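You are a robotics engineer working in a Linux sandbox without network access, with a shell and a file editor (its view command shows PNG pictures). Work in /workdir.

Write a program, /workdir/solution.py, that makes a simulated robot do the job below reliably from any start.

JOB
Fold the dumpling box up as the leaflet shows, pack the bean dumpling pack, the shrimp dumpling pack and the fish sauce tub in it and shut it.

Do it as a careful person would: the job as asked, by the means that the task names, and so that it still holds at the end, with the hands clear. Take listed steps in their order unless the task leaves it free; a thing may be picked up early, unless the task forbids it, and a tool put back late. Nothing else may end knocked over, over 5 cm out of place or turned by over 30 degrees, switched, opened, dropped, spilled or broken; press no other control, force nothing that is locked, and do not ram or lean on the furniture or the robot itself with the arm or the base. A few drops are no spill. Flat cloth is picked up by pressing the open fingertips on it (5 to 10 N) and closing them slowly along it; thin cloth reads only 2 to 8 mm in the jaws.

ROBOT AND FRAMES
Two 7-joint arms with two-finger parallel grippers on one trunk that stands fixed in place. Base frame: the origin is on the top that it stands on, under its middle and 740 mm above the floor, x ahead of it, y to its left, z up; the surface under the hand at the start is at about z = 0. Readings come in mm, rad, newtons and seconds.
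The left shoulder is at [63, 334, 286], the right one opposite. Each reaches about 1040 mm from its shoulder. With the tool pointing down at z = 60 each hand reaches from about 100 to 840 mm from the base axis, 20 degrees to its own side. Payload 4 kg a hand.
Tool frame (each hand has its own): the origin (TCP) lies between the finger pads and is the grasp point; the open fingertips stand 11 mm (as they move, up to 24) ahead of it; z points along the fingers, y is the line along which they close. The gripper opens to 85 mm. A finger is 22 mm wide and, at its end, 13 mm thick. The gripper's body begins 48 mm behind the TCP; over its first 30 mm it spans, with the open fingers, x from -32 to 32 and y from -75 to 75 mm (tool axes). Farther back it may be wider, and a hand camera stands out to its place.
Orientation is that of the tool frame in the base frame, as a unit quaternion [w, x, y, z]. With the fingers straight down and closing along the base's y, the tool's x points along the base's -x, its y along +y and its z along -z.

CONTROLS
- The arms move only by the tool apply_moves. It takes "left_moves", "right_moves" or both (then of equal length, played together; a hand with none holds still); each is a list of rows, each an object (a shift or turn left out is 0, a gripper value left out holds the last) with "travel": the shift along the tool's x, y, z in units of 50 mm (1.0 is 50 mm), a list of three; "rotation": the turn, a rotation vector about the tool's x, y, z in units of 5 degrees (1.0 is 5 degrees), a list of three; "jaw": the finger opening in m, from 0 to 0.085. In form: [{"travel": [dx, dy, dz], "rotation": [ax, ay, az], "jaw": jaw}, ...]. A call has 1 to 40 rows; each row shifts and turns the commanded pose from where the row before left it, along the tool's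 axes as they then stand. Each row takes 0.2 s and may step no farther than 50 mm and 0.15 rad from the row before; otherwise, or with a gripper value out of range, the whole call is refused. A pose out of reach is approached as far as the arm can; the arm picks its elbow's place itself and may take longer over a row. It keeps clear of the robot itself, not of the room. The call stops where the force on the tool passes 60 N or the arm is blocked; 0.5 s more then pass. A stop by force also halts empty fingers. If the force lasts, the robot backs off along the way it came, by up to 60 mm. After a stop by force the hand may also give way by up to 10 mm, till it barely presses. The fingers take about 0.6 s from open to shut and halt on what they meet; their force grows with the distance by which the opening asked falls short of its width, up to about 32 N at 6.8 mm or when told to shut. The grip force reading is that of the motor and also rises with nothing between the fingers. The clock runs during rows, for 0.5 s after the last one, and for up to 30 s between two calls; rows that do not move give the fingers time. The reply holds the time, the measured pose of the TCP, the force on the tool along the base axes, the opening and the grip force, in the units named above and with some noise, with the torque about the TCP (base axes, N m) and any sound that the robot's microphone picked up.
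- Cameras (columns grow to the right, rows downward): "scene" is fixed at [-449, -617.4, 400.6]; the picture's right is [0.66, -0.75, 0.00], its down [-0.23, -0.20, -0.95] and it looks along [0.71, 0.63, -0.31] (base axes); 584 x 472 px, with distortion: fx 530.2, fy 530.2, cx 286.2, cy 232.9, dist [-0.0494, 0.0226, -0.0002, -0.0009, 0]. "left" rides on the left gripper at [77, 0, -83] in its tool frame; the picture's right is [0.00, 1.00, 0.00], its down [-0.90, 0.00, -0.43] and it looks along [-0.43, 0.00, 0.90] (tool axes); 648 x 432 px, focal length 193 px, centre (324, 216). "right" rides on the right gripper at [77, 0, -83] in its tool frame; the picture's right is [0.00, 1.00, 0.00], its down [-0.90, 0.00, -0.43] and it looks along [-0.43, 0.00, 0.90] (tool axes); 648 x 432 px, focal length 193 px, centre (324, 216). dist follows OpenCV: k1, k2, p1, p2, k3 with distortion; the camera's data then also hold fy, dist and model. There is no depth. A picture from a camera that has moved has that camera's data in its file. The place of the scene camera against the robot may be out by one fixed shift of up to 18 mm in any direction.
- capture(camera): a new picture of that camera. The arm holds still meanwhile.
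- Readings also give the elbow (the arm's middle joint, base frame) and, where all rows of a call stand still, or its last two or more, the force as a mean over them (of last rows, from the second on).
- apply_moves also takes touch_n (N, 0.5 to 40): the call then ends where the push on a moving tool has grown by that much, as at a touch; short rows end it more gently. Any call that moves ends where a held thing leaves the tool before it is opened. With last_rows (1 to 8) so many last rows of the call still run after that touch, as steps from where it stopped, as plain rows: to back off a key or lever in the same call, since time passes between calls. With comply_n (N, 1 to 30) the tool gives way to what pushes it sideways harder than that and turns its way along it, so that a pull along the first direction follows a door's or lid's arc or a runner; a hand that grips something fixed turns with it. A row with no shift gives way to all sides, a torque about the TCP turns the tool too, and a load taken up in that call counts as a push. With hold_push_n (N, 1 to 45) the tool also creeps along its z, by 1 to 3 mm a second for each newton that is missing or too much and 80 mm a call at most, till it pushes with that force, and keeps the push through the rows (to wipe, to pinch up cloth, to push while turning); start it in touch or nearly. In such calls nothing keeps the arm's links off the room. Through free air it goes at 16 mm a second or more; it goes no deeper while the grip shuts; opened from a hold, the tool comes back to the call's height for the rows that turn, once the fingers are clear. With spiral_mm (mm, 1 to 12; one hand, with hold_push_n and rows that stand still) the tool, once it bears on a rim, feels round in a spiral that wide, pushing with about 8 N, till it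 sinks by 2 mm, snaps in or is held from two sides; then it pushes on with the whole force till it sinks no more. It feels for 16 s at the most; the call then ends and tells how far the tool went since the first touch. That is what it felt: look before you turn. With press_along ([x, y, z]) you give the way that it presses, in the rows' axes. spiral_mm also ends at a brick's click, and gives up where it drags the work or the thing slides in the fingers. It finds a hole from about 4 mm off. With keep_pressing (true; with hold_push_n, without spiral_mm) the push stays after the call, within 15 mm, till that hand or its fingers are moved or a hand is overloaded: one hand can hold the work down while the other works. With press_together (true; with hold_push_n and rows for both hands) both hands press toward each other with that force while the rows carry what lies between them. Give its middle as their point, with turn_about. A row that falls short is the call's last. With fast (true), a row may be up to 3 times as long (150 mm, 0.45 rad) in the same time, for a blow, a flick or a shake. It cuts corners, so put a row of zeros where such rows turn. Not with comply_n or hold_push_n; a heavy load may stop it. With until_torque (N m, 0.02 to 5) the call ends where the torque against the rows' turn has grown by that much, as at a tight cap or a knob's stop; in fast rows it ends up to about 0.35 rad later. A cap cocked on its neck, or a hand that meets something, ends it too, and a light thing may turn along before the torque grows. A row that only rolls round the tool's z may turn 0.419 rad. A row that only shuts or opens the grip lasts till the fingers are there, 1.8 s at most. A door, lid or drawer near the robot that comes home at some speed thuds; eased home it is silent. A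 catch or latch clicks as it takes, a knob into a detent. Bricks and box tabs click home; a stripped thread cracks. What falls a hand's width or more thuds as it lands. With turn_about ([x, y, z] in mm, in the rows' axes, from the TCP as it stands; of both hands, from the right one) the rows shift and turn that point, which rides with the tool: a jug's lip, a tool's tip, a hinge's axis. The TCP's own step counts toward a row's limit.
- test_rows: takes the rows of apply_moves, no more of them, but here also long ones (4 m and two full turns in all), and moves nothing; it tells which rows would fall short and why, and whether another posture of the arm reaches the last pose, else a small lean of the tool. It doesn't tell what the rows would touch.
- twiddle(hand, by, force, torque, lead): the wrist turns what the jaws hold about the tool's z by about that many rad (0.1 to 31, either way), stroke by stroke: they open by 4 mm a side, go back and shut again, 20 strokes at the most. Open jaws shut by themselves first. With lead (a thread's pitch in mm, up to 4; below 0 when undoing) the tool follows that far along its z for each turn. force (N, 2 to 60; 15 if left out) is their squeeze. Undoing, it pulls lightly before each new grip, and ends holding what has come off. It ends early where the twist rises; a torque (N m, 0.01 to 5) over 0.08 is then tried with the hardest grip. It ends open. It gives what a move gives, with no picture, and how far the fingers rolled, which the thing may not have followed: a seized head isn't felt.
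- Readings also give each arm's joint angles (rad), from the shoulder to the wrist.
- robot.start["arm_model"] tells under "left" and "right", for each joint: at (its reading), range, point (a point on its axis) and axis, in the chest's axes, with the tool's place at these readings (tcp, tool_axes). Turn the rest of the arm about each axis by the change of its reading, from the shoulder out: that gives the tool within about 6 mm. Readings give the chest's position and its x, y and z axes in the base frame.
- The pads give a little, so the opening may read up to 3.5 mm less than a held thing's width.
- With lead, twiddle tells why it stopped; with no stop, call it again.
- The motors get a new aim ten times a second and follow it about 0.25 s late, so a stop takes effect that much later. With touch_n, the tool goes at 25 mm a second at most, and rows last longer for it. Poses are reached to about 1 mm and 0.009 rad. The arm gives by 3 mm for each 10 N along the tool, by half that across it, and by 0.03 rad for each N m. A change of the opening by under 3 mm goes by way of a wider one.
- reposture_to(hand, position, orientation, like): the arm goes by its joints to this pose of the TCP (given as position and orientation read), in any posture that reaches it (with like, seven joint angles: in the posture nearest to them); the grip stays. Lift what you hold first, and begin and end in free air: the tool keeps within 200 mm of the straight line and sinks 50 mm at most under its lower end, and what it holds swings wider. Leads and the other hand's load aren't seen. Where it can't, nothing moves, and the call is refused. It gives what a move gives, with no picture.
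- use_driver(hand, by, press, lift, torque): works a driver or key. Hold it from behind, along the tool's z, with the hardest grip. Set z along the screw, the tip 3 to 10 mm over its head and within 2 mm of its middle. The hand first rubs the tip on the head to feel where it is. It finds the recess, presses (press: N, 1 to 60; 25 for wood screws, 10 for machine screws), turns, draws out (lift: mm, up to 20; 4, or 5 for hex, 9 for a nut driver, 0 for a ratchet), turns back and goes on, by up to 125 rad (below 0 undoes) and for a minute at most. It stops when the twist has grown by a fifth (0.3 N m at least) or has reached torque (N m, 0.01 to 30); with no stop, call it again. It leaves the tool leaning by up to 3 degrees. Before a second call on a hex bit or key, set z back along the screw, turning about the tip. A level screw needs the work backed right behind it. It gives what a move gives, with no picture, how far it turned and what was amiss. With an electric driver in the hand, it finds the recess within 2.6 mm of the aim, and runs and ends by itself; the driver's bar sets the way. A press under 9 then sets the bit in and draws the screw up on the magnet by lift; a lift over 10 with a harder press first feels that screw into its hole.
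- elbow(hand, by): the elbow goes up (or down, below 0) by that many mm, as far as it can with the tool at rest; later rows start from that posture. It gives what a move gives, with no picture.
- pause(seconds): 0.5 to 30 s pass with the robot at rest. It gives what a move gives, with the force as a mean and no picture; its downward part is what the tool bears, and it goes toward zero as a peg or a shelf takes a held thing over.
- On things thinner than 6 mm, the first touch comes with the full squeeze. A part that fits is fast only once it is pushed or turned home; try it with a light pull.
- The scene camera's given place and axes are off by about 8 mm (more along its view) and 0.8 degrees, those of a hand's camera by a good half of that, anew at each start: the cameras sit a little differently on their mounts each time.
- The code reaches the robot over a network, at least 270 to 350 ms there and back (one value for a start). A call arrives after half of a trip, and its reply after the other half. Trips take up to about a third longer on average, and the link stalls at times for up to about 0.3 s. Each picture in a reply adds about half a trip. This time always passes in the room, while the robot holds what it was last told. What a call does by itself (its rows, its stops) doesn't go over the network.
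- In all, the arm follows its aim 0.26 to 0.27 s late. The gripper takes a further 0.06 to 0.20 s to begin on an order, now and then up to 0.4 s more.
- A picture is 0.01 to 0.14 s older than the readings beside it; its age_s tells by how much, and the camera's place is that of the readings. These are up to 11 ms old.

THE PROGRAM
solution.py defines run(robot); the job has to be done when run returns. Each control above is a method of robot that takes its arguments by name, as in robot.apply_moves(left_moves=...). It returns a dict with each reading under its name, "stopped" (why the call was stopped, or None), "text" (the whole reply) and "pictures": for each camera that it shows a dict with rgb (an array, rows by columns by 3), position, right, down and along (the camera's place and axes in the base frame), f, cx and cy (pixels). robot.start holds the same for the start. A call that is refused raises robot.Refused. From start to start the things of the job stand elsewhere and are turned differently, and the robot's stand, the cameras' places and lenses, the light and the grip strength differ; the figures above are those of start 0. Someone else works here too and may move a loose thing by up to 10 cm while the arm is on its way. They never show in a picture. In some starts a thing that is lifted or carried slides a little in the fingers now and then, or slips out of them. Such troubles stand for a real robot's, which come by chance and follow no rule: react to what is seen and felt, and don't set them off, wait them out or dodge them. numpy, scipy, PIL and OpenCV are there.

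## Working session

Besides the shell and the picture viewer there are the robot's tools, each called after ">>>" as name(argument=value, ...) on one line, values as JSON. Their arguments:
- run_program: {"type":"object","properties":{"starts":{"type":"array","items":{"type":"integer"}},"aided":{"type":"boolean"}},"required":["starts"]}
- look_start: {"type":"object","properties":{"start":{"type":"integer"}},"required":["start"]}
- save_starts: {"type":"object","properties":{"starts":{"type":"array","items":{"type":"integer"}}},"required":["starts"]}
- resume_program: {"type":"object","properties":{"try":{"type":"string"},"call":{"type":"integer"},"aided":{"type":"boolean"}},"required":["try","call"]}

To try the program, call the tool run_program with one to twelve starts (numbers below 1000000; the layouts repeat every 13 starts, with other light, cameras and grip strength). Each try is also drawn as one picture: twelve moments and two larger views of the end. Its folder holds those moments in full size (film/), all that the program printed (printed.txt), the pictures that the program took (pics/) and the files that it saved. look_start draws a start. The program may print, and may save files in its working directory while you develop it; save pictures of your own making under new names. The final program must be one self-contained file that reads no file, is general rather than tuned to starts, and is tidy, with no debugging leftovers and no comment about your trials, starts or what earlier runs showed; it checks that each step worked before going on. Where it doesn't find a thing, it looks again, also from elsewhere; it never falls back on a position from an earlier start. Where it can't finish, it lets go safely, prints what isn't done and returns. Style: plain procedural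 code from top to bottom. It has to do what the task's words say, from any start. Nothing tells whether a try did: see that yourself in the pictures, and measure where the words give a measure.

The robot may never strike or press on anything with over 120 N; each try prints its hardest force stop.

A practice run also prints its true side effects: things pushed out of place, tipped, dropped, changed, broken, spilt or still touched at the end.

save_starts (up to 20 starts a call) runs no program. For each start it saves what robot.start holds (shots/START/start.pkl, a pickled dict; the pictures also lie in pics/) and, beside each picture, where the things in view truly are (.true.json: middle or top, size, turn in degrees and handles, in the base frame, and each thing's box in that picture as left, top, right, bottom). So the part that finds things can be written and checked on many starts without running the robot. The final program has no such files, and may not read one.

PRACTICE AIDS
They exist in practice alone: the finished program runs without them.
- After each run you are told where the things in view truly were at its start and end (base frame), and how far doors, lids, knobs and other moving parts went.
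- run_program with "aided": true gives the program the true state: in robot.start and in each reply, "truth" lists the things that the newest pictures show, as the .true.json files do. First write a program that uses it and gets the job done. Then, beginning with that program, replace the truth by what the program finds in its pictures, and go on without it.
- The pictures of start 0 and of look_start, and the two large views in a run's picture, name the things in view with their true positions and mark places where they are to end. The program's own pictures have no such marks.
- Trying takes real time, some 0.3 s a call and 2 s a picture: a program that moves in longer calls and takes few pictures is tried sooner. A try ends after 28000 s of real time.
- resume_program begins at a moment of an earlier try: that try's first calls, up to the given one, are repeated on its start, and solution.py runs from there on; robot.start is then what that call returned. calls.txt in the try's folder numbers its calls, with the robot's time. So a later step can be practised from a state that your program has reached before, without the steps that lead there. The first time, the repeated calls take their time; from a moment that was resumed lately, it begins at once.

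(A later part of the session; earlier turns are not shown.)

```bash
cd /workdir && cat src/d_fold.py
```

```text
# ---------------------------------------------------------------- getting ready

def get_ready():
    """Brings both hands up into their working posture."""
    for hand, y in (('right', -160), ('left', 150)):
        AIM[hand] = measured(hand)
        go(hand, [np.r_[300, side, 310, AIM[hand][3:]] for side in (AIM[hand][1], min(AIM[hand][1], y))], jaw=85)
    take_posture('right', vec(270, -330, 320, -180, 0, 0))
    take_posture('left', vec(280, 150, 280, 180, 0, 0))


def find_blank():
    """Looks at the blank from three sides, which also tells how the camera sits on its mount."""
    faces = box_faces(FOLDS)
    for height in (230, 270):
        views = []
        for x, y, spin in ((250, 190, 180), (230, 130, 90), (290, 200, 0)):
            go('left', vec(x, y, height, spin, 0, 0))
            views.append(look())
        guess = search(views[0], faces, vec(150, 190, 0), (144, 144, 60), (16, 16, 10))
        BOX[:], share = fit(views, faces, fit(views[:1], faces, guess)[0], calibrate=True)
        trace('blank', BOX, share, MOUNT)  #DEV
        if share > 0.6:
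            return
        MOUNT[:] = 0
    raise RuntimeError('the blank was not found')


def feel_wall():
    go('left', vec(350, 190, 210, 0, -25, 0), jaw=0)
    require(not shift('left', x=200, step=10, touch_n=3), 'no wall was found behind the table')
    pose = measured('left')
    STATE['wall'] = (pose[:3] + axes(pose) @ [-11, 0, TIP])[0]
    trace('wall', STATE['wall'])  #DEV
    go('left', vec(330, 190, 230, 0, -10, 0), jaw=85)


def find_box(pose):
    """Updates the box's place from that pose of the left hand, or from nearby, and gives the view."""
    for offset in ((0, 0, 0), (0, 20, 30), (-20, -20, 50)):
        go('left', moved(pose, *offset), jaw=85)
        view = look()
        place = spot_box(view, BOX)
        trace('box', place)  #DEV
        if place is not None:
            BOX[:] = place
            return view
    raise RuntimeError('the box was lost from sight')


def look_at_blank():
    return find_box(vec(STATE['wall'] - 190, 360, 240, 270, 0, 0))


def look_at_box():
    return find_box(vec(STATE['wall'] - 135, BOX[1] + 60, 240, 270, 0, 0))


def drag_blank():
    """Slides the blank square to the wall: first away from the leaflet, then till it nearly touches the wall.

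    It follows the fingers' twist only in part and only while it slides, so it is slid to and fro where it is askew.
    """
    goal = vec(STATE['wall'] - 152, 275)
    for attempt in range(8):
        look_at_blank()
        miss = goal - at(150, 0, 0)[:2]
        if abs(miss[0]) < 5 + attempt and abs(miss[1]) < 12 and abs(BOX[2]) < 2 + attempt:
            return
        go('left', vec(STATE['wall'] - 190, 480, 240, 270, 0, 0))
        go('right', [at(150, -20, AIM['right'][2], -180), at(150, 0, 100, -180)], jaw=85)
        press('right', at(150, 0, 13, -180), 14)
        start, end = AIM['right'], goal + np.clip(0.15 * miss, -3, 3)
        spots = [start[:2], vec(min(start[0], end[0]), end[1]), end] + [end - [60, 0], end] * round(abs(BOX[2]) / 8)
        gone = np.cumsum(np.linalg.norm(np.diff(spots, axis=0), axis=1))
        spins = np.interp(gone, [0, gone[-1]], [start[3], -180 - np.clip(0.6 * BOX[2], -8, 8)])
        go('right', [np.r_[spot, start[2], spin, 0, 0] for spot, spin in zip(spots[1:], spins)], step=20)
        shift('right', z=30)
        go('right', vec(STATE['wall'] - 250, 140, 150, -180, 0, 0))
    raise RuntimeError('the blank could not be brought to the wall')


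# ---------------------------------------------------------------- folding the tray

def lift_flap(hand, crease, out, length, spin, lean, last):
    """Folds a flat flap up to the last angle.

    The finger's side first carries the flap's edge up by friction, which leaves it a little open. Then the finger goes
    under it and sweeps it over.
    """
    inward = np.r_[-turn(BOX[2]) @ out, 0]
    edge, table = 0, abs(12 * sin(lean))

    def on_arc(angle, push=0, rise=0, radius=length):
        u, v = crease + vec(*out) * (radius * cos(angle) + 11 + edge - push)
        return tip_at(u, v, table + radius * sin(angle) + rise, spin, -out[1] * lean, out[0] * lean)

    go(hand, on_arc(0, -7, 50), jaw=0)
    for _ in range(3):
        go(hand, on_arc(0, -7, 10))
        go(hand, on_arc(0, -7), step=5, rest=0)
        bear(hand, (0, 0, -1), 2.5, 0.5, 8)
        table += AIM[hand][2] - on_arc(0)[2]
        go(hand, on_arc(0), step=4, rest=0)
        bear(hand, inward, 7.5, 3.5)
        edge -= (measured(hand) - on_arc(0))[:3] @ inward
        go(hand, [on_arc(angle, 4.5) for angle in range(0, 31, 5)], step=6, rest=3)
        carried = -force(hand) @ inward > 3
        go(hand, on_arc(30, -15), step=10, rest=0)
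        if carried:
            break
        edge = 0
    go(hand, [on_arc(0, -8, 1), on_arc(8, 3, -0.11 * length)], step=10, rest=0)
    go(hand, [on_arc(angle, 3, -0.135 * length) for angle in range(10, 65, 5)], step=6, rest=0)
    go(hand, [on_arc(angle, 0, 1, 0.75 * length) for angle in np.linspace(80, last, 9)], step=8)
    back = [on_arc(angle, 0, 4, 0.75 * length) for angle in np.linspace(last - 15, 90, 4)]
    go(hand, back + [on_arc(90, -15, 40)], step=15, rest=0)


def crease_back_ear(side):
    """Lays a back ear right over, so that it stays upright, while the other hand holds the back wall down."""
    for _ in range(3):
        if side == 'right':
            go('right', at(70, -150, 90, -270, -15))
            go('left', at(110, 60, 100, 180, 20, 10), jaw=0)
            press('left', tip_at(92, 40, 6, 180, 20, 10), 20)
            lift_flap('right', (80, -83.3), (0, -1), 48, -270, -15, 180)
            shift('left', z=70)
        else:
            go('left', at(95, 150, 100, 270, 20))
            go('right', at(85, -35, 110, -270, 0, -8), jaw=0)
            press('right', tip_at(85, -30, 3, -270, 0, -8), 20)
            lift_flap('left', (76, 83.3), (0, 1), 48, 270, -20, 180)
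            shift('right', z=90)
        shift('left', z=60, rest=0)
        go('right', at(40, -150, 150, -225))
        FOLDS[side + ' back ear'] = 90
        view = look_at_blank()
        if panel_angle(view if side == 'left' else look(side), side + ' back ear', range(0, 91, 15)) > 50:
            return
        drag_blank()
    raise RuntimeError(f'the {side} back ear would not stay up')


def crease_back_ears():
    crease_back_ear('right')
    crease_back_ear('left')


def on_back_wall(angle, along=37.5, above=32, v=-82.5, lean=27):
    """A pose of the right hand that turns with the back wall; without more, the one that pinches the right ear."""
    u, z = turn(angle) @ [along, above] + [53.5, 1]
    return at(u, v, z, -180, lean - angle)


def turn_back_wall():
    """Turns the back wall up by its right ear, with the crease just clear of the table, on the way to the wall.

    Gives False as soon as the grip or a picture shows that it has not followed the hand.
    """
    first, start = FOLDS.get('back wall', 0), BOX.copy()
    go('right', [on_back_wall(first, 36.5, 119, -70, 15), on_back_wall(first, 52.5, 75, -80, 24)], jaw=30)
    go('right', on_back_wall(first))
    grip('right', 0)
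    if gap('right') < 1:
        return False
    go('left', vec(STATE['wall'] - 160, 500, 240, 270, 0, 0))
    way = []
    for angle in range(first + 5, 91, 5):
        turned = angle - first
        BOX[:] = (min(STATE['wall'] - 64 + angle / 10 - 235 * cos(angle), start[0] + 4 * turned),
                  np.interp(turned, [5, 50], [start[1], 305]), np.interp(turned, [0, 40], [start[2], 0]))
        way.append(moved(on_back_wall(angle), z=min(turned / 4, np.interp(angle, [70, 90], [5, 1.5]))))
        if angle in (20, 40, 60, 90):
            go('right', way, step=10)
            way = []
            if gap('right') < 1 or panel_angle(look(), 'back wall', range(0, 91, 5)) < angle - 12:
                return False
    return True


def raise_back_wall():
    """Sets the back wall upright against the wall, where the left hand takes over and holds the box down."""
    for attempt in range(4):
        if turn_back_wall():
            break
        require(attempt < 3, 'the back wall did not come up')
        grip('right', 30)
        shift('right', x=-20, z=90)
        FOLDS['back wall'] = 15
        for _ in range(2):
            FOLDS['back wall'] = panel_angle(look_at_blank(), 'back wall', range(0, 91, 5))
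        if FOLDS['back wall'] < 10:
            drag_blank()
    FOLDS['back wall'] = 90
    look_at_box()
    go('left', [at(-70, 110, 200, 360, 0, 15), tip_at(-10, 30, 90, 360, -5, 26)], jaw=0)
    press('left', tip_at(-10, 12, 7, 360, -5, 26), 6)
    grip('right', 25)
    go('right', [at(5, -88, 100, -180, -50), at(-90, -130, 150, -180, -15)], step=25)
    floor = backed(AIM['left'], -TIP)[2] - 2.5
    go('left', [tip_at(-10, 12, floor, 360, -7, 13), tip_at(10, 12, floor, 360, -7, 13)], step=8)
    BOX[0] = STATE['wall'] - 54


def front_wall_pose(hand, u=-54.5, v=55, z=52, lean=8):
    return at(u, SIGN[hand] * v, z, SIGN[hand] * 270, -1.5, SIGN[hand] * lean)


def raise_front_wall():
    """Folds the front wall past upright. By it the right hand takes the box to where both arms reach it well."""
    bear('left', (0, 0, -1), 18, 3)
    approach = [at(-120, -110, 150, spin, 0, -10) for spin in (0, -270)] + [front_wall_pose('right', -70, 88, 125, 20)]
    for _ in range(3):
        go('right', at(-140, -62, 130, 0, 0, -15))
        lift_flap('right', (-53.5, -62), (-1, 0), 68, 0, 22, 124)
        go('right', approach, jaw=60)
        go('right', front_wall_pose('right', -70, 62, 57, 20))
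        go('right', front_wall_pose('right', -54.5, 62, 58, 20), jaw=0, step=4, rest=4)
        if gap('right') > 1:
            break
        go('right', approach[::-1], jaw=30)
    require(gap('right') > 1, 'the front wall did not come up')
    bear('left', (0, 0, -1), 3, -4)
    leftward = 345 + 1.1 * (500 - STATE['wall']) - BOX[1]
    move({hand: moved(AIM[hand], y=leftward) for hand in SIGN}, step=12)
    BOX[1] += leftward
    bear('right', (1, 0, 0), 7, 3, 16)
    go('left', backed(AIM['left'], 130))
    FOLDS['front wall'] = 90
    look_at_box()


def turn_front_ear(hand):
    """Sweeps a front ear right round with the open jaws and pinches it to the front wall; it then stays turned in."""
    go(hand, front_wall_pose(hand, -105, 115, 120), jaw=40)
    go(hand, front_wall_pose(hand, -105, 115))
    go(hand, [front_wall_pose(hand, u, v) for u, v in ((-85, 115), (-65, 110), (-54.5, 97), (-54.5, 57))], step=12)
    grip(hand, 0)
    require(gap(hand) > 3.5, f'the {hand} front ear did not turn in')
    go(hand, front_wall_pose(hand, -50.5, 57))
    FOLDS[hand + ' front ear'] = 100


def hold_front_wall(hand):
    go(hand, [at(-100, SIGN[hand] * 160, 130, spin) for spin in (AIM[hand][3], SIGN[hand] * 270)]
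       + [front_wall_pose(hand, v=65, z=120)], jaw=30)
    go(hand, front_wall_pose(hand))
    grip(hand, 0)
    require(gap(hand) > 1, 'the front wall could not be gripped')
    go(hand, front_wall_pose(hand, -50.5))


def let_go(hand):
    shift(hand, x=-3.5, rest=0)
    grip(hand, 40)
    go(hand, backed(AIM[hand], 75))


def raise_side_wall(hand, extra=0):
    """The other hand tips the box, so that a finger gets under the side strip and can sweep it upright.

    The box stands a little off the wall meanwhile, so that it tips freely and the lid's wing leans out of the strip's way.
    """
    s, holder, spin = SIGN[hand], OTHER[hand], FORWARD[hand]
    level = AIM[holder]
    off_wall = min(measured(holder)[0] - 2, level[0] - 3) - extra

    def tipped(angle):
        v, z = turn(angle) @ [85.5 + s * (level[1] - BOX[1]), level[2]]
        return vec(off_wall, BOX[1] + s * (v - 85.5), z, level[3], level[4], level[5] - s * angle)

    def under(angle, back=0):
        lean, radius = np.interp(angle, [50, 88], [26, 18]), np.interp(angle, [40, 88], [100, 122])
        u = np.interp(angle, [45, 88], [-39.5, -35.5]) - 11 * cos(lean) - back
        return tip_at(u, s * (99.5 + radius * cos(angle)), radius * sin(angle) - 20.5 - 11 * sin(lean),
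                      spin, -lean, np.interp(angle, [40, 75], [8 * (s > 0), 0]))

    go(hand, [at(-100, s * 160, 130, AIM[hand][3]), at(-100, s * 160, 130, spin)], jaw=0)
    go(holder, [tipped(0), tipped(5), tipped(10)], step=8, rest=1)
    go(hand, [under(35, 35), under(19, 25)])
    go(hand, under(19, extra), step=10, rest=1)
    move({hand: [under(25, extra), under(31, extra)], holder: [tipped(5), moved(tipped(0), z=-3)]}, step=8, rest=1)
    for back in (2, 6, 10):
        move({hand: under(36, back), holder: moved(level, x=-3 - back, z=-3)}, rest=0)
        go(hand, [under(angle, back) for angle in range(40, 89, 8)], step=14)
        if np.linalg.norm(force(hand)) < 6:
            move({hand: under(88), holder: moved(level, z=-1)}, step=5, rest=0)
            return
        go(hand, [under(angle, back) for angle in (72, 56, 40)], step=14, rest=0)
    raise RuntimeError(f'the {hand} side wall did not come up')


def astride(hand, outer_pad, z, jaw, tilt=0):
    """The jaws across a side wall, with the tip of the outer pad so far out and at that height."""
    v, z = vec(outer_pad, z) + turn(-tilt) @ [-jaw / 2, 0]
    return tip_at(3, SIGN[hand] * v, z, FORWARD[hand], -18, SIGN[hand] * tilt, jaw=jaw)


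def roll_inner_wall(hand):
    """One finger keeps the wall upright while the other rolls the strip over the ears and down inside."""
    inward = [astride(hand, v, z, 0) for v, z in ((85, 114), (65, 100), (61, 88), (64, 77))]
    if not go(hand, [moved(AIM[hand], z=14)] + inward, step=10, rest=1, touch_n=15):
        return False
    grip(hand, 64)
    stages = [(64, [(99, 77, 64), (101, 54, 64, 20)]), (60, [(88, 54, 60, 20), (88, 44, 60)]),
              (46, [(89, 38, 46)]), (34, [(89, 30, 34)]), (20, [(88, 26, 20)]), (4, [(84, 28, 4)])]
    for jaw, spots in stages:
        go(hand, [astride(hand, *spot) for spot in spots], jaw=jaw, step=6)
        if force(hand)[2] > (7 if jaw > 50 else 15):
            return False
    return gap(hand) > 5


def seat_tabs(hand):
    """Strokes the doubled wall downward between the fingers, more firmly each time, till both tabs have clicked."""
    for jaw in (4, 3, 2):
        go(hand, astride(hand, 82 + jaw / 2, 8, jaw), step=4, rest=3)
        if STATE['clicks'] >= 2:
            return True
        grip(hand, 12)
        go(hand, astride(hand, 88, 30, 12))
        grip(hand, jaw - 1)
    return STATE['clicks'] >= 2


def fold_side(hand):
    raise_side_wall(hand)
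    STATE['clicks'] = 0
    for attempt in range(1, 4):
        locked = roll_inner_wall(hand) and seat_tabs(hand)
        grip(hand, max(gap(hand), 30))
        shift(hand, z=150 - AIM[hand][2])
        trace('clicks', STATE['clicks'])  #DEV
        if locked:
            FOLDS.update({hand + ' wall': 90, hand + ' inner wall': 180, hand + ' front ear': 90})
            return
        go(hand, astride(hand, 185, 165, 0))
        if panel_angle(look(hand), hand + ' wall', range(0, 91, 15)) < 45:
            raise_side_wall(hand, 2 * attempt)
        else:
            go(hand, astride(hand, 185, 45, 0), jaw=0)
            go(hand, [astride(hand, v, z, 0) for v, z in ((140, 45), (103, 58), (100, 80))], step=12, rest=0)
    raise RuntimeError(f'the {hand} side wall did not lock')


def fold_front_ears():
    turn_front_ear('left')
    let_go('right')
    turn_front_ear('right')
    let_go('right')


def fold_sides():
    fold_side('right')
    hold_front_wall('right')
    let_go('left')
    look_at_box()
    fold_side('left')
    let_go('right')
    look_at_box()
```

```bash
cd /workdir && cat src/c_vision.py
```

```text
# ---------------------------------------------------------------- shapes

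def rectangle(u0, u1, v0, v1):
    return [(u0, v0), (u1, v0), (u1, v1), (u0, v1)]


def blank_panels():
    """The flat blank: for each panel its parent, a point on its crease, the way outward from it and its outline."""
    panels = {'floor': (None, (0, 0), (1, 0), rectangle(-53.5, 53.5, -85.5, 85.5)),
              'front wall': ('floor', (-53.5, 0), (-1, 0), rectangle(-121.5, -53.5, -83.3, 83.3)),
              'back wall': ('floor', (53.5, 0), (1, 0), rectangle(53.5, 121.5, -83.3, 83.3)),
              'lid': ('back wall', (121.5, 0), (1, 0), rectangle(121.5, 226, -77.5, 77.5)),
              'tuck flap': ('lid', (226, 0), (1, 0), [(226, -72.5), (271, -72.5), (283, -67), (288, -55),
                                                      (288, 55), (283, 67), (271, 72.5), (226, 72.5)])}
    ear = [(55, 83.3), (119.5, 83.3), (118.5, 104), (103, 131.5), (55, 131.5)]
    wing = [(123.5, 77.5), (131, 98), (146, 119), (167, 137.5), (199.5, 137.5), (221.5, 77.5)]
    inner = [(-51, 156), (51, 156), (48, 225.5), (-48, 225.5)]
    for side, s in SIGN.items():
        for name, parent, crease, outline in (('front ear', 'front wall', 83.3, np.multiply(ear, [-1, 1])),
                                              ('back ear', 'back wall', 83.3, ear), ('wing', 'lid', 77.5, wing),
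                                              ('wall', 'floor', 85.5, rectangle(-53.5, 53.5, 85.5, 156)),
                                              ('inner wall', side + ' wall', 156, inner)):
            panels[f'{side} {name}'] = (parent, (0, s * crease), (0, s), np.multiply(outline, [1, s]))
    return panels


def box_faces(folds):
    """The panels in space, in the box's frame, with the given ones folded up."""
    frames, faces = {None: (np.eye(3), vec(0, 0, 1.5))}, []
    for name, (parent, crease, out, outline) in blank_panels().items():
        axes, origin = frames[parent]
        bend = rotation(*(folds.get(name, 0) * vec(out[1], -out[0], 0)))
        crease = vec(*crease, 0)
        axes, origin = frames[name] = axes @ bend, origin + axes @ (crease - bend @ crease)
        faces.append(np.c_[outline, np.zeros(len(outline))] @ axes.T + origin)
    return faces


def placed(points, place):
    return np.c_[points[:, :2] @ turn(place[2]).T + place[:2], points[:, 2]]


# ---------------------------------------------------------------- pictures

def make_view(picture, hand):
    """Sorts a picture's pixels by colour, with the grey of the table and the wall as white point."""
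    rgb = cv2.GaussianBlur(picture['rgb'].astype(np.float32), (0, 0), 0.7) + 6
    r, g, b = np.log(rgb).transpose(2, 0, 1)
    warm, leafy = r - b, g - (r + b) / 2
    bright = rgb.min(2) > np.percentile(rgb.min(2), 45)
    grey = bright & (warm <= np.percentile(warm[bright], 70))
    warm, leafy = warm - np.median(warm[grey]), leafy - np.median(leafy[grey])
    light = rgb.mean(2) / np.median(rgb.mean(2)[grey])
    lit = light > 0.22
    yellow, scarlet = lit & (warm > 0.8) & (leafy > 0.25), lit & (warm > 0.7) & (leafy < -0.3)
    green = (light > 0.08) & (leafy > 0.2) & ~yellow
    brown = (light > 0.1) & (warm / 2 - leafy > 0.15) & ~(yellow | scarlet | green)
    card = (light > 0.17) & (warm > 0.24) & (warm < 1.1) & (abs(leafy) < 0.16)
    return {'origin': np.array(picture['position'], float), 'f': picture['f'], 'centre': vec(picture['cx'], picture['cy']),
            'axes': np.array([picture['right'], picture['down'], picture['along']], float),
            'mount': MOUNT if hand == 'left' else np.zeros(6), 'light': light, 'card': card, 'green': green,
            'plain': (light > 0.42) & ~(card | green | yellow | scarlet), 'brown': brown,
            'bean dumpling pack': yellow, 'shrimp dumpling pack': scarlet}


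def project(view, points, mount=None):
    mount = view['mount'] if mount is None else mount
    ray = ((points - view['origin']) @ view['axes'].T - mount[:3]) @ rotation(*mount[3:])
    return view['centre'] + view['f'] * ray[..., :2] / np.maximum(ray[..., 2:], 5)


def sample(image, pixels):
    return map_coordinates(image.astype(np.float32), [pixels[..., 1], pixels[..., 0]], order=1)


def from_above(view, image, xs, ys, z):
    """The image as it lies on the level plane at height z, with x along the rows' index and y along the columns'."""
    return sample(image, project(view, np.stack(np.broadcast_arrays(xs[:, None], ys, z), -1)))


def silhouette(view, faces, place, scale=1):
    canvas = np.zeros(np.array(view['card'].shape) // scale, np.uint8)
    pixels = (project(view, placed(np.vstack(faces), place)) + 0.5) / scale - 0.5
    for corners in np.split(np.round(8 * pixels).astype(np.int32), np.cumsum([len(face) for face in faces])[:-1]):
        cv2.fillConvexPoly(canvas, corners, 1, shift=3)
    return canvas


def search(view, faces, guess, reach, step):
    """Tries a grid of places and gives the one whose silhouette best covers the card."""
    votes = view['card'].astype(np.float32) - view['plain']
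    votes = cv2.resize(votes, None, fx=0.25, fy=0.25, interpolation=cv2.INTER_AREA)
    grid = np.meshgrid(*(np.arange(-r, r + 1, s) for r, s in zip(reach, step)))
    places = np.stack(grid, -1).reshape(-1, 3) + guess
    return max(places, key=lambda place: cv2.sumElems(votes * silhouette(view, faces, place, 4))[0])


def outline_points(view, faces, place):
    """Points on the faces' edges that lie on the silhouette, where the picture's colours are clear."""
    points = np.vstack([np.linspace(a, b, 2 + int(np.linalg.norm(b - a) / 4))
                        for face in faces for a, b in zip(face, np.roll(face, 1, 0))])
    pixels = project(view, placed(points, place))
    shape = cv2.morphologyEx(silhouette(view, faces, place), cv2.MORPH_CLOSE, np.ones((5, 5)))
    clear = cv2.erode((view['light'] > 0.3).astype(np.uint8), np.ones((5, 5)), borderValue=0)
    return points[(sample(cv2.distanceTransform(shape, cv2.DIST_L2, 3), pixels) < 1.6) & (sample(clear, pixels) > 0.5)]


def fit(views, faces, place, calibrate=False):
    """Lays the outline on the card's edge. Gives the place and the share of the outline that was found."""
    masks = [cv2.morphologyEx(view['card'].astype(np.uint8), cv2.MORPH_CLOSE, np.ones((3, 3))) for view in views]
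    gaps = [cv2.distanceTransform(1 - mask, cv2.DIST_L2, 5) - cv2.distanceTransform(mask, cv2.DIST_L2, 5) + mask - 0.5
            for mask in masks]
    guess = np.r_[place, 0, MOUNT[:6 * calibrate]]
    for slack in (4, 1.5, 0.7):
        points = [outline_points(view, faces, guess[:3]) for view in views]
        if sum(map(len, points)) < 20:
            return guess[:3], 0

        def misses(p):
            mount = p[4:] if calibrate else None
            return np.concatenate([sample(gap, project(view, placed(on, p), mount)) - p[3]
                                   for view, gap, on in zip(views, gaps, points)])

        def costs(p):
            return np.r_[slack * np.arctan(misses(p) / slack), 6 * p[3], p[4:7] / 3, p[7:] * 3]

        guess = least_squares(costs, guess, jac=lambda p: slopes(costs, p), max_nfev=25).x
    if calibrate:
        MOUNT[:] = guess[4:]
    return guess[:3], np.mean(abs(misses(guess)) < 1.5)


def slopes(function, at_values):
    steps = 0.1 * np.eye(len(at_values))
    return np.transpose([(function(at_values + step) - function(at_values - step)) / 0.2 for step in steps])


def spot_box(view, guess, reach=(112, 112, 30)):
    """The box's place as folded so far, or None. It is searched for more widely where it isn't at the guess."""
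    faces = box_faces(FOLDS)
    place, share = fit([view], faces, guess)
    if share < 0.75:
        wide = search(view, faces, guess, reach, (16, 16, 10))
        place, share = max((place, share), fit([view], faces, wide), key=lambda found: found[1])
    return place if share > 0.5 else None


def best_folds(view, candidates):
    """Of these sets of panel angles, the one with which the box's silhouette fits the picture best."""
    votes = view['card'].astype(np.float32) - view['plain']
    scores = [np.sum(votes * silhouette(view, box_faces({**FOLDS, **folds}), BOX)) for folds in candidates]
    trace('angle', candidates[np.argmax(scores)], (np.array(scores) - max(scores))[:20])  #DEV
    return candidates[np.argmax(scores)]


def panel_angle(view, name, angles):
    return best_folds(view, [{name: angle} for angle in angles])[name]


def on_table(x, y):
    return (x > TABLE_EDGE) & ((x < STATE['wall'] - LEAFLET[0]) | (y > LEAFLET[1]))


def patches(view, colour, xs, ys, z):
    """The place, width and length of each patch of that colour, taken as lying at height z."""
    mask = cv2.morphologyEx((from_above(view, view[colour], xs, ys, z) > 0.5).astype(np.uint8), cv2.MORPH_CLOSE, np.ones((7, 7)))
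    for contour in cv2.findContours(mask, cv2.RETR_EXTERNAL, cv2.CHAIN_APPROX_NONE)[0]:
        (j, i), size, angle = cv2.minAreaRect(contour)
        yield vec(xs[0] + PITCH * i, ys[0] + PITCH * j, 90 * (size[1] > size[0]) - angle), PITCH * min(size), PITCH * max(size)


def share_of(view, colour, points, place):
    return sample(view[colour], project(view, placed(points, place))).mean()


def spot_pack(view, name, xs, ys, z):
    """A pack is told by the colour of the band across its middle, which has green wrapper beside it."""
    ends = np.array([(u, v, z - 3) for u in (-28, -23, 23, 28) for v in range(-18, 19, 6)])
    best, best_share = None, 0.35
    for place, width, length in patches(view, name, xs, ys, z - 3):
        share = share_of(view, 'green', ends, place)
        if 18 < width < 44 and 40 < length < 72 and share > best_share:
            best, best_share = place, share
    trace(name, best, best_share)  #DEV
    return best


def circle_points(radius, z):
    return np.array([(radius * cos(angle), radius * sin(angle), z) for angle in range(0, 360, 30)])


def spot_tub_on_side(view):
    """A tub on its side is a brown strip that tapers toward its base. Gives its place, turned that way, or None."""
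    xs, ys = np.arange(TABLE_EDGE, STATE['wall'], PITCH), np.arange(-400, 270, PITCH)
    corners = np.array([(6, v, 25) for v in (-22, -19, -16, 16, 19, 22)])
    for place, width, length in patches(view, 'brown', xs, ys, 25):
        alone = on_table(place[0] + 20, place[1]) and share_of(view, 'plain', circle_points(40, 25), place) > 0.7
        if 15 < width < 30 and 38 < length < 54 and alone:
            return min(place, place + [0, 0, 180], key=lambda turned: share_of(view, 'brown', corners, turned))
    return None


def spot_upturned_tub(view, xs, ys, z):
    """A tub that has fallen on its lid is a brown disc with bare table round it."""
    for place, width, length in patches(view, 'brown', xs, ys, z - ITEM_HEIGHT / 2):
        if 36 < width < 54 and length < 70 and on_table(*place[:2]) and all(
                share_of(view, colour, circle_points(radius, height), place) > least
                for colour, radius, height, least in (('brown', 8, z, 0.9), ('brown', 15, z, 0.8), ('plain', 38, 0, 0.7))):
            return place * [1, 1, 0]
    return None


def spot_tub(view, xs, ys, z):
    """The tub's lid is a bright, lettered disc with a darker ring all round it."""
    light, radius = from_above(view, view['light'], xs, ys, z), ITEMS['fish sauce tub'][0] / 2

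    def circle(r):
        shifts = [np.float32([[1, 0, -r * sin(angle) / PITCH], [0, 1, -r * cos(angle) / PITCH]]) for angle in range(0, 360, 20)]
        return np.array([cv2.warpAffine(light, shift, light.shape[::-1]) for shift in shifts])

    rim, ring = circle(radius - 3), circle(radius + 3)
    brightness = np.maximum(np.median(rim, 0), 0.01)
    letters = cv2.blur(light, (11, 11)) / brightness
    drops = np.sort(np.minimum((rim - ring) / brightness, 0.3), 0)
    score = drops[1:].mean(0) * (drops[2] > 0.02) * (np.sort(rim, 0)[2] > 0.75 * brightness)
    shaded = xs[:, None] > STATE['wall'] - 105
    score *= (brightness > np.where(shaded, 0.55, 0.75)) * (letters > 0.5) * (letters < 0.97)
    score *= on_table(xs[:, None], ys)
    i, j = np.unravel_index(np.argmax(score), score.shape)
    trace('tub', xs[i], ys[j], score[i, j], brightness[i, j], letters[i, j], drops[2, i, j])  #DEV
    if score[i, j] < 0.13:
        return spot_upturned_tub(view, xs, ys, z)
    peak = np.argwhere(score > 0.85 * score[i, j])
    i, j = peak[np.linalg.norm(peak - [i, j], axis=1) < 4].mean(0)
    return vec(xs[0] + PITCH * i, ys[0] + PITCH * j, 0)


def spot_item(view, name, middle, reach, z=ITEM_HEIGHT):
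    """The place of an item whose top is at height z and within that reach of the middle, or None."""
    xs, ys = (np.arange(value - reach - 40, value + reach + 40, PITCH) for value in middle[:2])
    return spot_tub(view, xs, ys, z) if 'tub' in name else spot_pack(view, name, xs, ys, z)
```

```bash
cd /workdir && cat src/e_pack.py src/f_shut.py src/y_run.py
```

```text
# ---------------------------------------------------------------- packing

def hand_points(jaw):
    """Points on the outside of a hand, with its camera and wrist, in the tool's frame."""
    tip = tip_length(jaw)
    plates = [(-11, 11, jaw / 2, tip), (-11, 11, jaw / 2 + 13, tip), (-14, 14, jaw / 2 + 30, -25), (-20, 20, 75, -50),
              (-20, 20, 75, -80), (35, 97, 20, -68), (35, 97, 20, -115), (0, 78, 46, -160), (0, 78, 46, -195)]
    points = [(x, s * y, z) for x0, x1, y, z in plates for x in np.linspace(x0, x1, 3) for s in (-1, 1)]
    return np.array(points + [(48 * cos(a), 48 * sin(a), z) for z in range(-310, -100, 50) for a in range(0, 360, 30)])


def clearance(pose, name):
    """How far the open left hand stays from the right arm's base, the mast, the wall, the leaflet, the box and other items."""
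    x, y, z = (hand_points(85) @ axes(pose).T + pose[:3]).T
    gaps = [np.hypot(x - SHOULDER[0], y + SHOULDER[1]) - np.interp(z, [170, 230], [50, 70]),
            np.hypot(x + 10, y) - 50, np.maximum(np.hypot(np.maximum(x - 30, 0), y) - 40, z - 120),
            STATE['wall'] - x - np.interp(z, [200, 280], [5, 35]),
            np.max([y - LEAFLET[1], (STATE['wall'] - LEAFLET[0] - x) * cos(30) + z * sin(30), z - 265], axis=0)]
    blocks = [(place, ITEMS[other], ITEM_HEIGHT) for other, place in SEEN.items() if other != name]
    for place, size, height in blocks + [(BOX, (110, 174), 70)] * bool(FOLDS):
        outside = abs((np.c_[x, y] - place[:2]) @ turn(place[2])) - vec(*size) / 2
        gap_to_block = np.maximum(outside.max(1), z - height)
        gaps.append(np.where(gap_to_block > 0, gap_to_block + 8, gap_to_block))
    return np.min(gaps)


def hub(spin, z=170):
    """A pose among the items in which the left hand can turn freely."""
    return vec(180, -90, z, spin, 0, 0)


def grasp_pose(place, level, spin, lean, width):
    """The hand round an item that lies at that level. In the box it has to lean to its camera's side."""
    return tip_at(0, 0, level + 3.5 + 11 * abs(sin(lean)), 0, -lean, jaw=width, place=place + [0, 0, spin])


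def choose_grasp(name):
    """The grasp with the most room and the least lean (its pose, its lean and the width that it spans), or None."""
    options = []
    for spin in range(-360, 361, 15 if 'tub' in name else 90):
        width = ITEMS[name][spin % 180 == 0]
        for lean in (7, 13, 19, 25, 31, -7, -19, -31):
            pose = grasp_pose(SEEN[name], 0, spin, lean, width)
            distance, heading = wrist_from_shoulder('left', pose)
            if 8 < pose[3] - heading < 352 and 280 < distance < 720:
                way = [*np.linspace(hub(pose[3]), backed(pose, 100), 4), *np.linspace(backed(pose, 35), hub(pose[3], CARRY), 4), pose]
                room = min(clearance(step, name) for step in way)
                if room > 0:
                    options.append((min(room, 25) - 0.5 * abs(lean) - 20 * (lean < 0) - 0.4 * width, pose, lean, width))
    for _, pose, lean, width in sorted(options, key=lambda option: -option[0])[:12]:
        if reachable('left', [hub(pose[3]), backed(pose, 100), pose, backed(pose, 35), hub(pose[3], CARRY)]):
            trace('grasp', _, pose, lean, width)  #DEV
            return pose, lean, width
    return None


def spot_items(view, middle, reach):
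    """Notes the places of the items that the view shows, and gives their names."""
    places = {name: spot_item(view, name, middle, reach) for name in ITEMS if name not in PACKED}
    names = [name for name, place in places.items() if place is not None]
    SEEN.update({name: places[name] for name in names})
    return names


def on_item(x, y, forward):
    """The shut fingertips on top of an item, leaning away from the wall, the arms' bases and, by so much, the trunk."""
    lean_x = np.interp(x, [110, 200, STATE['wall'] - 110, STATE['wall'] - 20], [forward, 0, 0, -18])
    return tip_at(x, y, ITEM_HEIGHT, 260, lean_x, np.interp(y, [-300, 100], [20, -12]), place=np.zeros(3))


def slide_item(place, way):
    """Draws the top of an item along that way with the fingertips."""
    grip('left', 0)
    for forward in (0, 20):
        start, end = on_item(*place[:2], forward), on_item(*place[:2] + way, forward)
        approach = [backed(moved(start, z=40), 130), moved(start, z=40)]
        if reachable('left', [*approach, start, end]):
            go('left', approach)
            go('left', start, step=6, touch_n=3)
            bear('left', (0, 0, -1), 4, 1, 8)
            go('left', moved(end, z=AIM['left'][2] - start[2]), step=10, touch_n=20)
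            go('left', backed(AIM['left'], 170))
            return


def find_item(name, attempt):
    """Looks for the item from several sides, beginning at another one with each attempt.

    Where there is no room for the jaws round it, it is first slid toward the open table. A tub that has fallen on its
    side is tipped back.
    """
    viewpoints = [(160, -140, 0), (170, -90, 90), (190, -200, 200), (270, 110, 200), (270, 110, 0)]
    for x, y, spin in np.roll(viewpoints, -attempt, 0):
        go('left', vec(x, y, 240, spin, 0, 0), jaw=85)
        view = look()
        if name in spot_items(view, (170, -80), 310):
            if choose_grasp(name):
                return True
            way = vec(150, np.clip(SEEN[name][1] - 60, -150, 120)) - SEEN[name][:2]
            slide_item(SEEN[name], way * min(1, 80 / np.linalg.norm(way)))
        elif 'tub' in name and attempt:
            place = spot_tub_on_side(view)
            trace('on side', place)  #DEV
            if place is not None:
                slide_item(place, turn(place[2]) @ [35, 0])
    return False


def holds(width):
    return abs(gap('left') - width) < 5


def pick_up(name):
    """Takes a last look from just above the item and lifts it. Gives the grasp's lean and width, or None."""
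    pose = choose_grasp(name)[0]
    go('left', [hub(AIM['left'][3], 200), hub(pose[3]), backed(pose, 100)], jaw=85)
    grasp = name in spot_items(look(), SEEN[name], 110) and choose_grasp(name)
    if not grasp:
        go('left', hub(pose[3]))
        return None
    pose, lean, width = grasp
    if np.linalg.norm(backed(pose, 100) - AIM['left']) > 20:
        go('left', [hub(AIM['left'][3]), hub(pose[3])])
    go('left', [backed(pose, 100), backed(pose, 45)])
    if go('left', pose, step=5, touch_n=4):
        grip('left', width - 8)
    grasped = holds(width) and np.linalg.norm(AIM['left'] - pose) < 5
    go('left', backed(AIM['left'], 35), jaw=None if grasped else 85, step=15)
    go('left', hub(pose[3], CARRY), step=25)
    return (lean, width) if grasped and holds(width) else None


def set_down(place, level, over, lean, width):
    """Brings the held item over that height, lowers it onto what lies at the level and lets go. False: it was lost."""
    pose = grasp_pose(place, level, 0, lean, width)
    go('left', moved(pose, z=over - level))
    if not holds(width):
        return False
    go('left', moved(pose, z=14), step=15, rest=0)
    go('left', pose, step=3, touch_n=3)
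    grip('left', min(width + 12, 85))
    go('left', moved(pose, z=85 - level), step=20, rest=0)
    return True


def put_aside(name, lean, width):
    """Sets the held item down where the table is free."""
    def room(spot):
        distances = [np.linalg.norm((spot - place)[:2]) - 80 for other, place in SEEN.items() if other != name]
        return min([clearance(grasp_pose(spot, 0, 0, lean, width), name)] + distances)

    spot = max((vec(x, y, spin) for x in (120, 155, 190) for y in (-140, -185, -230) for spin in (0, 180)), key=room)
    go('left', hub(spot[2], CARRY), rest=0)
    set_down(spot, 0, 35, lean, width)
    SEEN[name] = spot + [0, 0, 90 * (width > 60)]
    go('left', hub(spot[2], 200), rest=0)


def park_right_hand():
    go('right', [np.r_[300, min(AIM['right'][1], 190), 320, AIM['right'][3], 0, 0], vec(300, -200, 330, -180, 0, 0),
                 vec(330, -540, 330, -180, 0, 0)])


def clear_blank():
    """An item that lies on the blank is put on the table beside it."""
    for attempt in range(5):
        go('left', vec(250, 150, 240, 180, 0, 0), jaw=85)
        view = look()
        blank = silhouette(view, box_faces(FOLDS), BOX)
        on_blank = [name for name in spot_items(view, BOX, 300) if sample(blank, project(view, vec(*SEEN[name][:2], 2)[None])) > 0]
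        if not on_blank:
            return
        park_right_hand()
        grasp = find_item(on_blank[0], attempt) and pick_up(on_blank[0])
        if grasp:
            put_aside(on_blank[0], *grasp)
    raise RuntimeError('the blank could not be cleared')


def lies_in_box(name, level):
    for u, spin in ((-25, 350), (-35, 270)):
        go('left', at(u, 0, 170, spin, -10), jaw=85)
        view = look()
        if any(spot_item(view, name, BOX, 45, z + ITEM_HEIGHT) is not None for z in np.arange(level, 0, -ITEM_HEIGHT)):
            return True
    return False


def pack_item(name):
    """Carries the item low over the table and stacks it in the box. One that slips away is searched for and taken again.

    It counts as packed where it is seen in the box, or else was let go in the box and is nowhere on the table.
    """
    level = 2 + ITEM_HEIGHT * len(PACKED)

    def beside_box(z):
        return vec(STATE['wall'] - 130, BOX[1] - 175, z, 320, 0, 0)

    for attempt in range(7):
        go('left', beside_box(230), rest=0)
        grasp = find_item(name, attempt) and pick_up(name)
        delivered = False
        if grasp and grasp[0] > -10:
            go('left', [hub(180, CARRY), vec(190, 85, CARRY, 255, 0, 0), beside_box(CARRY), beside_box(120)], step=30, rest=0)
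            delivered = set_down(at(3, 0, 0, 352)[[0, 1, 3]], level, 85, np.clip(grasp[0], 10, 18 + level / 3), grasp[1])
        else:
            if grasp:
                put_aside(name, *grasp)
            go('left', [hub(180, 230), beside_box(230)], rest=0)
        if lies_in_box(name, level) or (delivered and go('left', beside_box(230), rest=0) and not find_item(name, attempt)):
            PACKED.append(name)
            SEEN.pop(name, None)
            return
    raise RuntimeError(f'the {name} could not be put in the box')


def pack_items():
    park_right_hand()
    for name in ITEMS:
        pack_item(name)
    look_at_box()


# ---------------------------------------------------------------- shutting

def steady_box(hand, lean):
    """Pinches the front wall from the side, so that the hand is out of the lid's way."""
    pose = tip_at(-53.5, SIGN[hand] * 48, 51, SIGN[hand] * 270, 0, SIGN[hand] * lean)
    go(hand, [at(-90, SIGN[hand] * 170, 200, spin) for spin in (AIM[hand][3], SIGN[hand] * 270)] + [backed(pose, 80)], jaw=40)
    go(hand, pose, step=20)
    grip(hand, 0)
    require(gap(hand) > 1, 'the front wall could not be gripped')


def release_box(hand):
    grip(hand, 30)
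    go(hand, backed(AIM[hand], 90), rest=0)


def slide_box(off_wall, *hands):
    forward = STATE['wall'] - 54 - off_wall - BOX[0]
    move({hand: moved(AIM[hand], x=forward) for hand in hands}, step=15)
    BOX[0] += forward


def crease_wing(hand):
    """Sweeps a wing forward and presses it flat on the lid, against the wall, so that it stays square to the lid."""
    s, holder = SIGN[hand], OTHER[hand]

    def behind(angle, off=0, z=108):
        normal, radius = vec(cos(angle), s * sin(angle), 0), np.interp(angle, [0, 180], [46, 32])
        hinge = vec(np.interp(angle, [0, 40], [68, 53.5]), s * 77.5, z)
        return touching(hinge + radius * vec(-sin(angle), s * cos(angle), 0) + (1 + off) * normal, normal,
                        FORWARD[hand], np.interp(angle, [60, 180], [-12, -25]), s * 23)

    beside = at(-60, s * 150, 210, FORWARD[hand])
    go(hand, [at(-60, s * 180, 210, AIM[hand][3]), beside], rest=0)
    FOLDS[hand + ' wing'] = 100
    for _ in range(3):
        slide_box(80, holder)
        go(hand, [moved(behind(0, 12, 190), y=s * 40), moved(behind(0, 12), y=s * 30)], jaw=0)
        go(hand, [behind(0, 10)] + [behind(angle) for angle in range(10, 91, 10)], step=10)
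        slide_box(-1, hand, holder)
        go(hand, [behind(angle) for angle in range(100, 171, 10)] + [behind(178, 2)], step=10, rest=0)
        bear(hand, (1, 0, 0), 6, 2, 8)
        go(hand, [behind(angle, 4) for angle in (160, 140, 120, 100)] + [behind(90, 30), behind(90, 40, 170)], step=20, rest=0)
        slide_box(0, holder)
        go(hand, beside, jaw=85)
        if panel_angle(look(hand), hand + ' wing', range(0, 101, 20)) > 50:
            return
    raise RuntimeError(f'the {hand} wing would not stay folded')


def crease_wings():
    go('right', [vec(300, -200, 330, -180, 0, 0), vec(STATE['wall'] - 170, BOX[1] - 190, 300, -225, 0, 0)], rest=0)
    go('left', at(-40, 180, 210, 300), rest=0)
    steady_box('right', 15)
    crease_wing('left')
    steady_box('left', 35)
    release_box('right')
    crease_wing('right')


def lid_spot(v, lid, along, tuck=0, down=0):
    """A spot so far along the lid and down the tuck flap, on their outside, when they stand at these angles."""
    u, z = vec(53.5, 68) + turn(lid) @ (vec(0, along) + turn(tuck) @ vec(1, down))
    return vec(u, v, z)


def on_lid(lid, off=0):
    normal = vec(cos(lid), 0, sin(lid))
    return touching(lid_spot(25, lid, 78) + off * normal, normal, 360, -16, 20)


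def on_tuck(lid, tuck, off=0):
    normal = vec(cos(lid + tuck), 0, sin(lid + tuck))
    return touching(lid_spot(-20, lid, 104.5, tuck, 38) + off * normal, normal, 0, np.interp(lid + tuck, [20, 98], [-12, -22]), -25)


def crease_tuck_flap():
    """Pinches the tuck flap and bends it forward, not so far that it loses the spring that will hold the lid."""
    def pinching(tuck, back=0, tilt=None):
        frame = rotation(0, 7 - tuck if tilt is None else tilt, 0) @ axes(vec(0, 0, 0, -90, 0, -28))
        return backed(pose_of(at(*lid_spot(-15, -7, 104.5, tuck, 34) + [8, 0, 0])[:3], frame, -90), TIP + back)

    slide_box(85, 'left')
    go('right', [at(-20, -170, 260, spin, 0, -15) for spin in (AIM['right'][3], -90)], rest=0)
    for jaw in (60, 85):
        go('right', pinching(15, 60, -20), jaw=jaw)
        go('right', pinching(15, 0, -20))
        go('right', pinching(22), jaw=0, rest=4)
        if gap('right') > 1:
            break
    require(gap('right') > 1, 'the tuck flap could not be gripped')
    go('right', [pinching(tuck) for tuck in range(25, 66, 5)], step=10)
    go('right', [pinching(tuck) for tuck in (50, 40, 28)], rest=0)
    grip('right', 30)
    go('right', pinching(28, 55), rest=0)


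def round_hinge(radius, elevation):
    """The right fingertips on a circle about the lid's hinge. Any card that lies inside it clears the front wall."""
    normal = vec(-cos(elevation), 0, sin(elevation))
    return touching(vec(53.5, -20, 68) + radius * normal, normal, 0, -22, -25)


def curl_tuck_flap():
    """One finger bends the tuck flap round till it points into the box. A flap that slides off it is taken again."""
    shapes = [{'lid': lid, 'tuck flap': tuck} for lid in range(-10, 61, 5) for tuck in range(20, 121, 10)]
    for bend in ([(12, 39), (21, 52)], [(4, 52)], [(4, 60)]):
        go('right', [moved(on_tuck(-11, 31, 12), -10, -10, 45), on_tuck(-11, 31, 12)], jaw=0)
        go('right', [on_tuck(*angles) for angles in [(-7, 29), *bend, (22, 75)]], step=8)
        slide_box(0, 'left', 'right')
        release_box('left')
        go('right', [round_hinge(112, 44), round_hinge(100, 42), round_hinge(98, 36), round_hinge(97, 30)], step=6)
        go('left', at(-40, 190, 220, 270, 0, 20), jaw=85)
        if best_folds(look(), shapes)['tuck flap'] > 85:
            return
        go('right', [moved(AIM['right'], -60, -30, 10), at(-100, -170, 260, -45, 0, -15)])
        steady_box('left', 35)
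        slide_box(85, 'left')
    raise RuntimeError('the tuck flap could not be curled in')


def shut_lid():
    """The right finger keeps the tuck flap behind the front wall while the left one brings the lid down."""
    go('left', [at(-40, 190, 220, 360, 0, 20), moved(on_lid(36, 6), y=50, z=60), on_lid(36, 6)], jaw=0)
    elevations = (25, 20, 15, 11)
    move({'left': [on_lid(66 - elevation) for elevation in elevations],
          'right': [round_hinge(97, elevation) for elevation in elevations]}, step=5)
    go('left', on_lid(68), step=3)
    shift('right', -60, -30, 10, rest=0)
    go('left', [on_lid(lid) for lid in (72, 78, 84, 88, 91)], step=4)
    require(force('left')[2] < 12, 'something keeps the lid from shutting')
    go('left', on_lid(85, 8), step=5, rest=0)
    go('left', backed(AIM['left'], 70), rest=0)
    go('right', at(-150, -190, 240, -45), rest=0)
    FOLDS.update({'lid': 90, 'tuck flap': 90})
    require(panel_angle(look_at_box(), 'lid', range(30, 91, 5)) >= 80, 'the lid did not stay shut')


# ---------------------------------------------------------------- the job

def withdraw():
    """Lowers an item that is still held, opens the jaws and draws both hands back."""
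    for hand in SIGN:
        try:
            AIM[hand] = measured(hand)
            if gap(hand) > 35 and STATE['reply'][hand + '_grasp_force'] > 15:
                shift(hand, z=20 - AIM[hand][2], step=5, touch_n=3)
            grip(hand, min(gap(hand) + 40, 85))
            go(hand, backed(AIM[hand], 8), step=4)
            go(hand, moved(backed(AIM[hand], 60), z=40), step=10, touch_n=10)
        except (RuntimeError, STATE['robot'].Refused):
            print(f'The {hand} hand could not be drawn back.')


def run(robot):
    STATE.update(robot=robot, reply=robot.start, clicks=0)
    plan = [('find the blank and bring it to the wall', [get_ready, find_blank, feel_wall, clear_blank, drag_blank]),
            ('raise the back and front walls', [crease_back_ears, raise_back_wall, raise_front_wall, fold_front_ears]),
            ('lock the side walls', [fold_sides]),
            ('pack the three items', [pack_items]),
            ('shut the lid', [crease_wings, crease_tuck_flap, curl_tuck_flap, shut_lid])]
    for number, (_, steps) in enumerate(plan):
        try:
            for step in steps:
                mark(step.__name__)  #DEV
                step()
        except (RuntimeError, robot.Refused) as fault:
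            print(f'Stopped: {fault}. Not done:', '; '.join(name for name, _ in plan[number:]))
            mark('fault')  #DEV
            withdraw()
            return
    print('The box is folded, packed and shut.')
```

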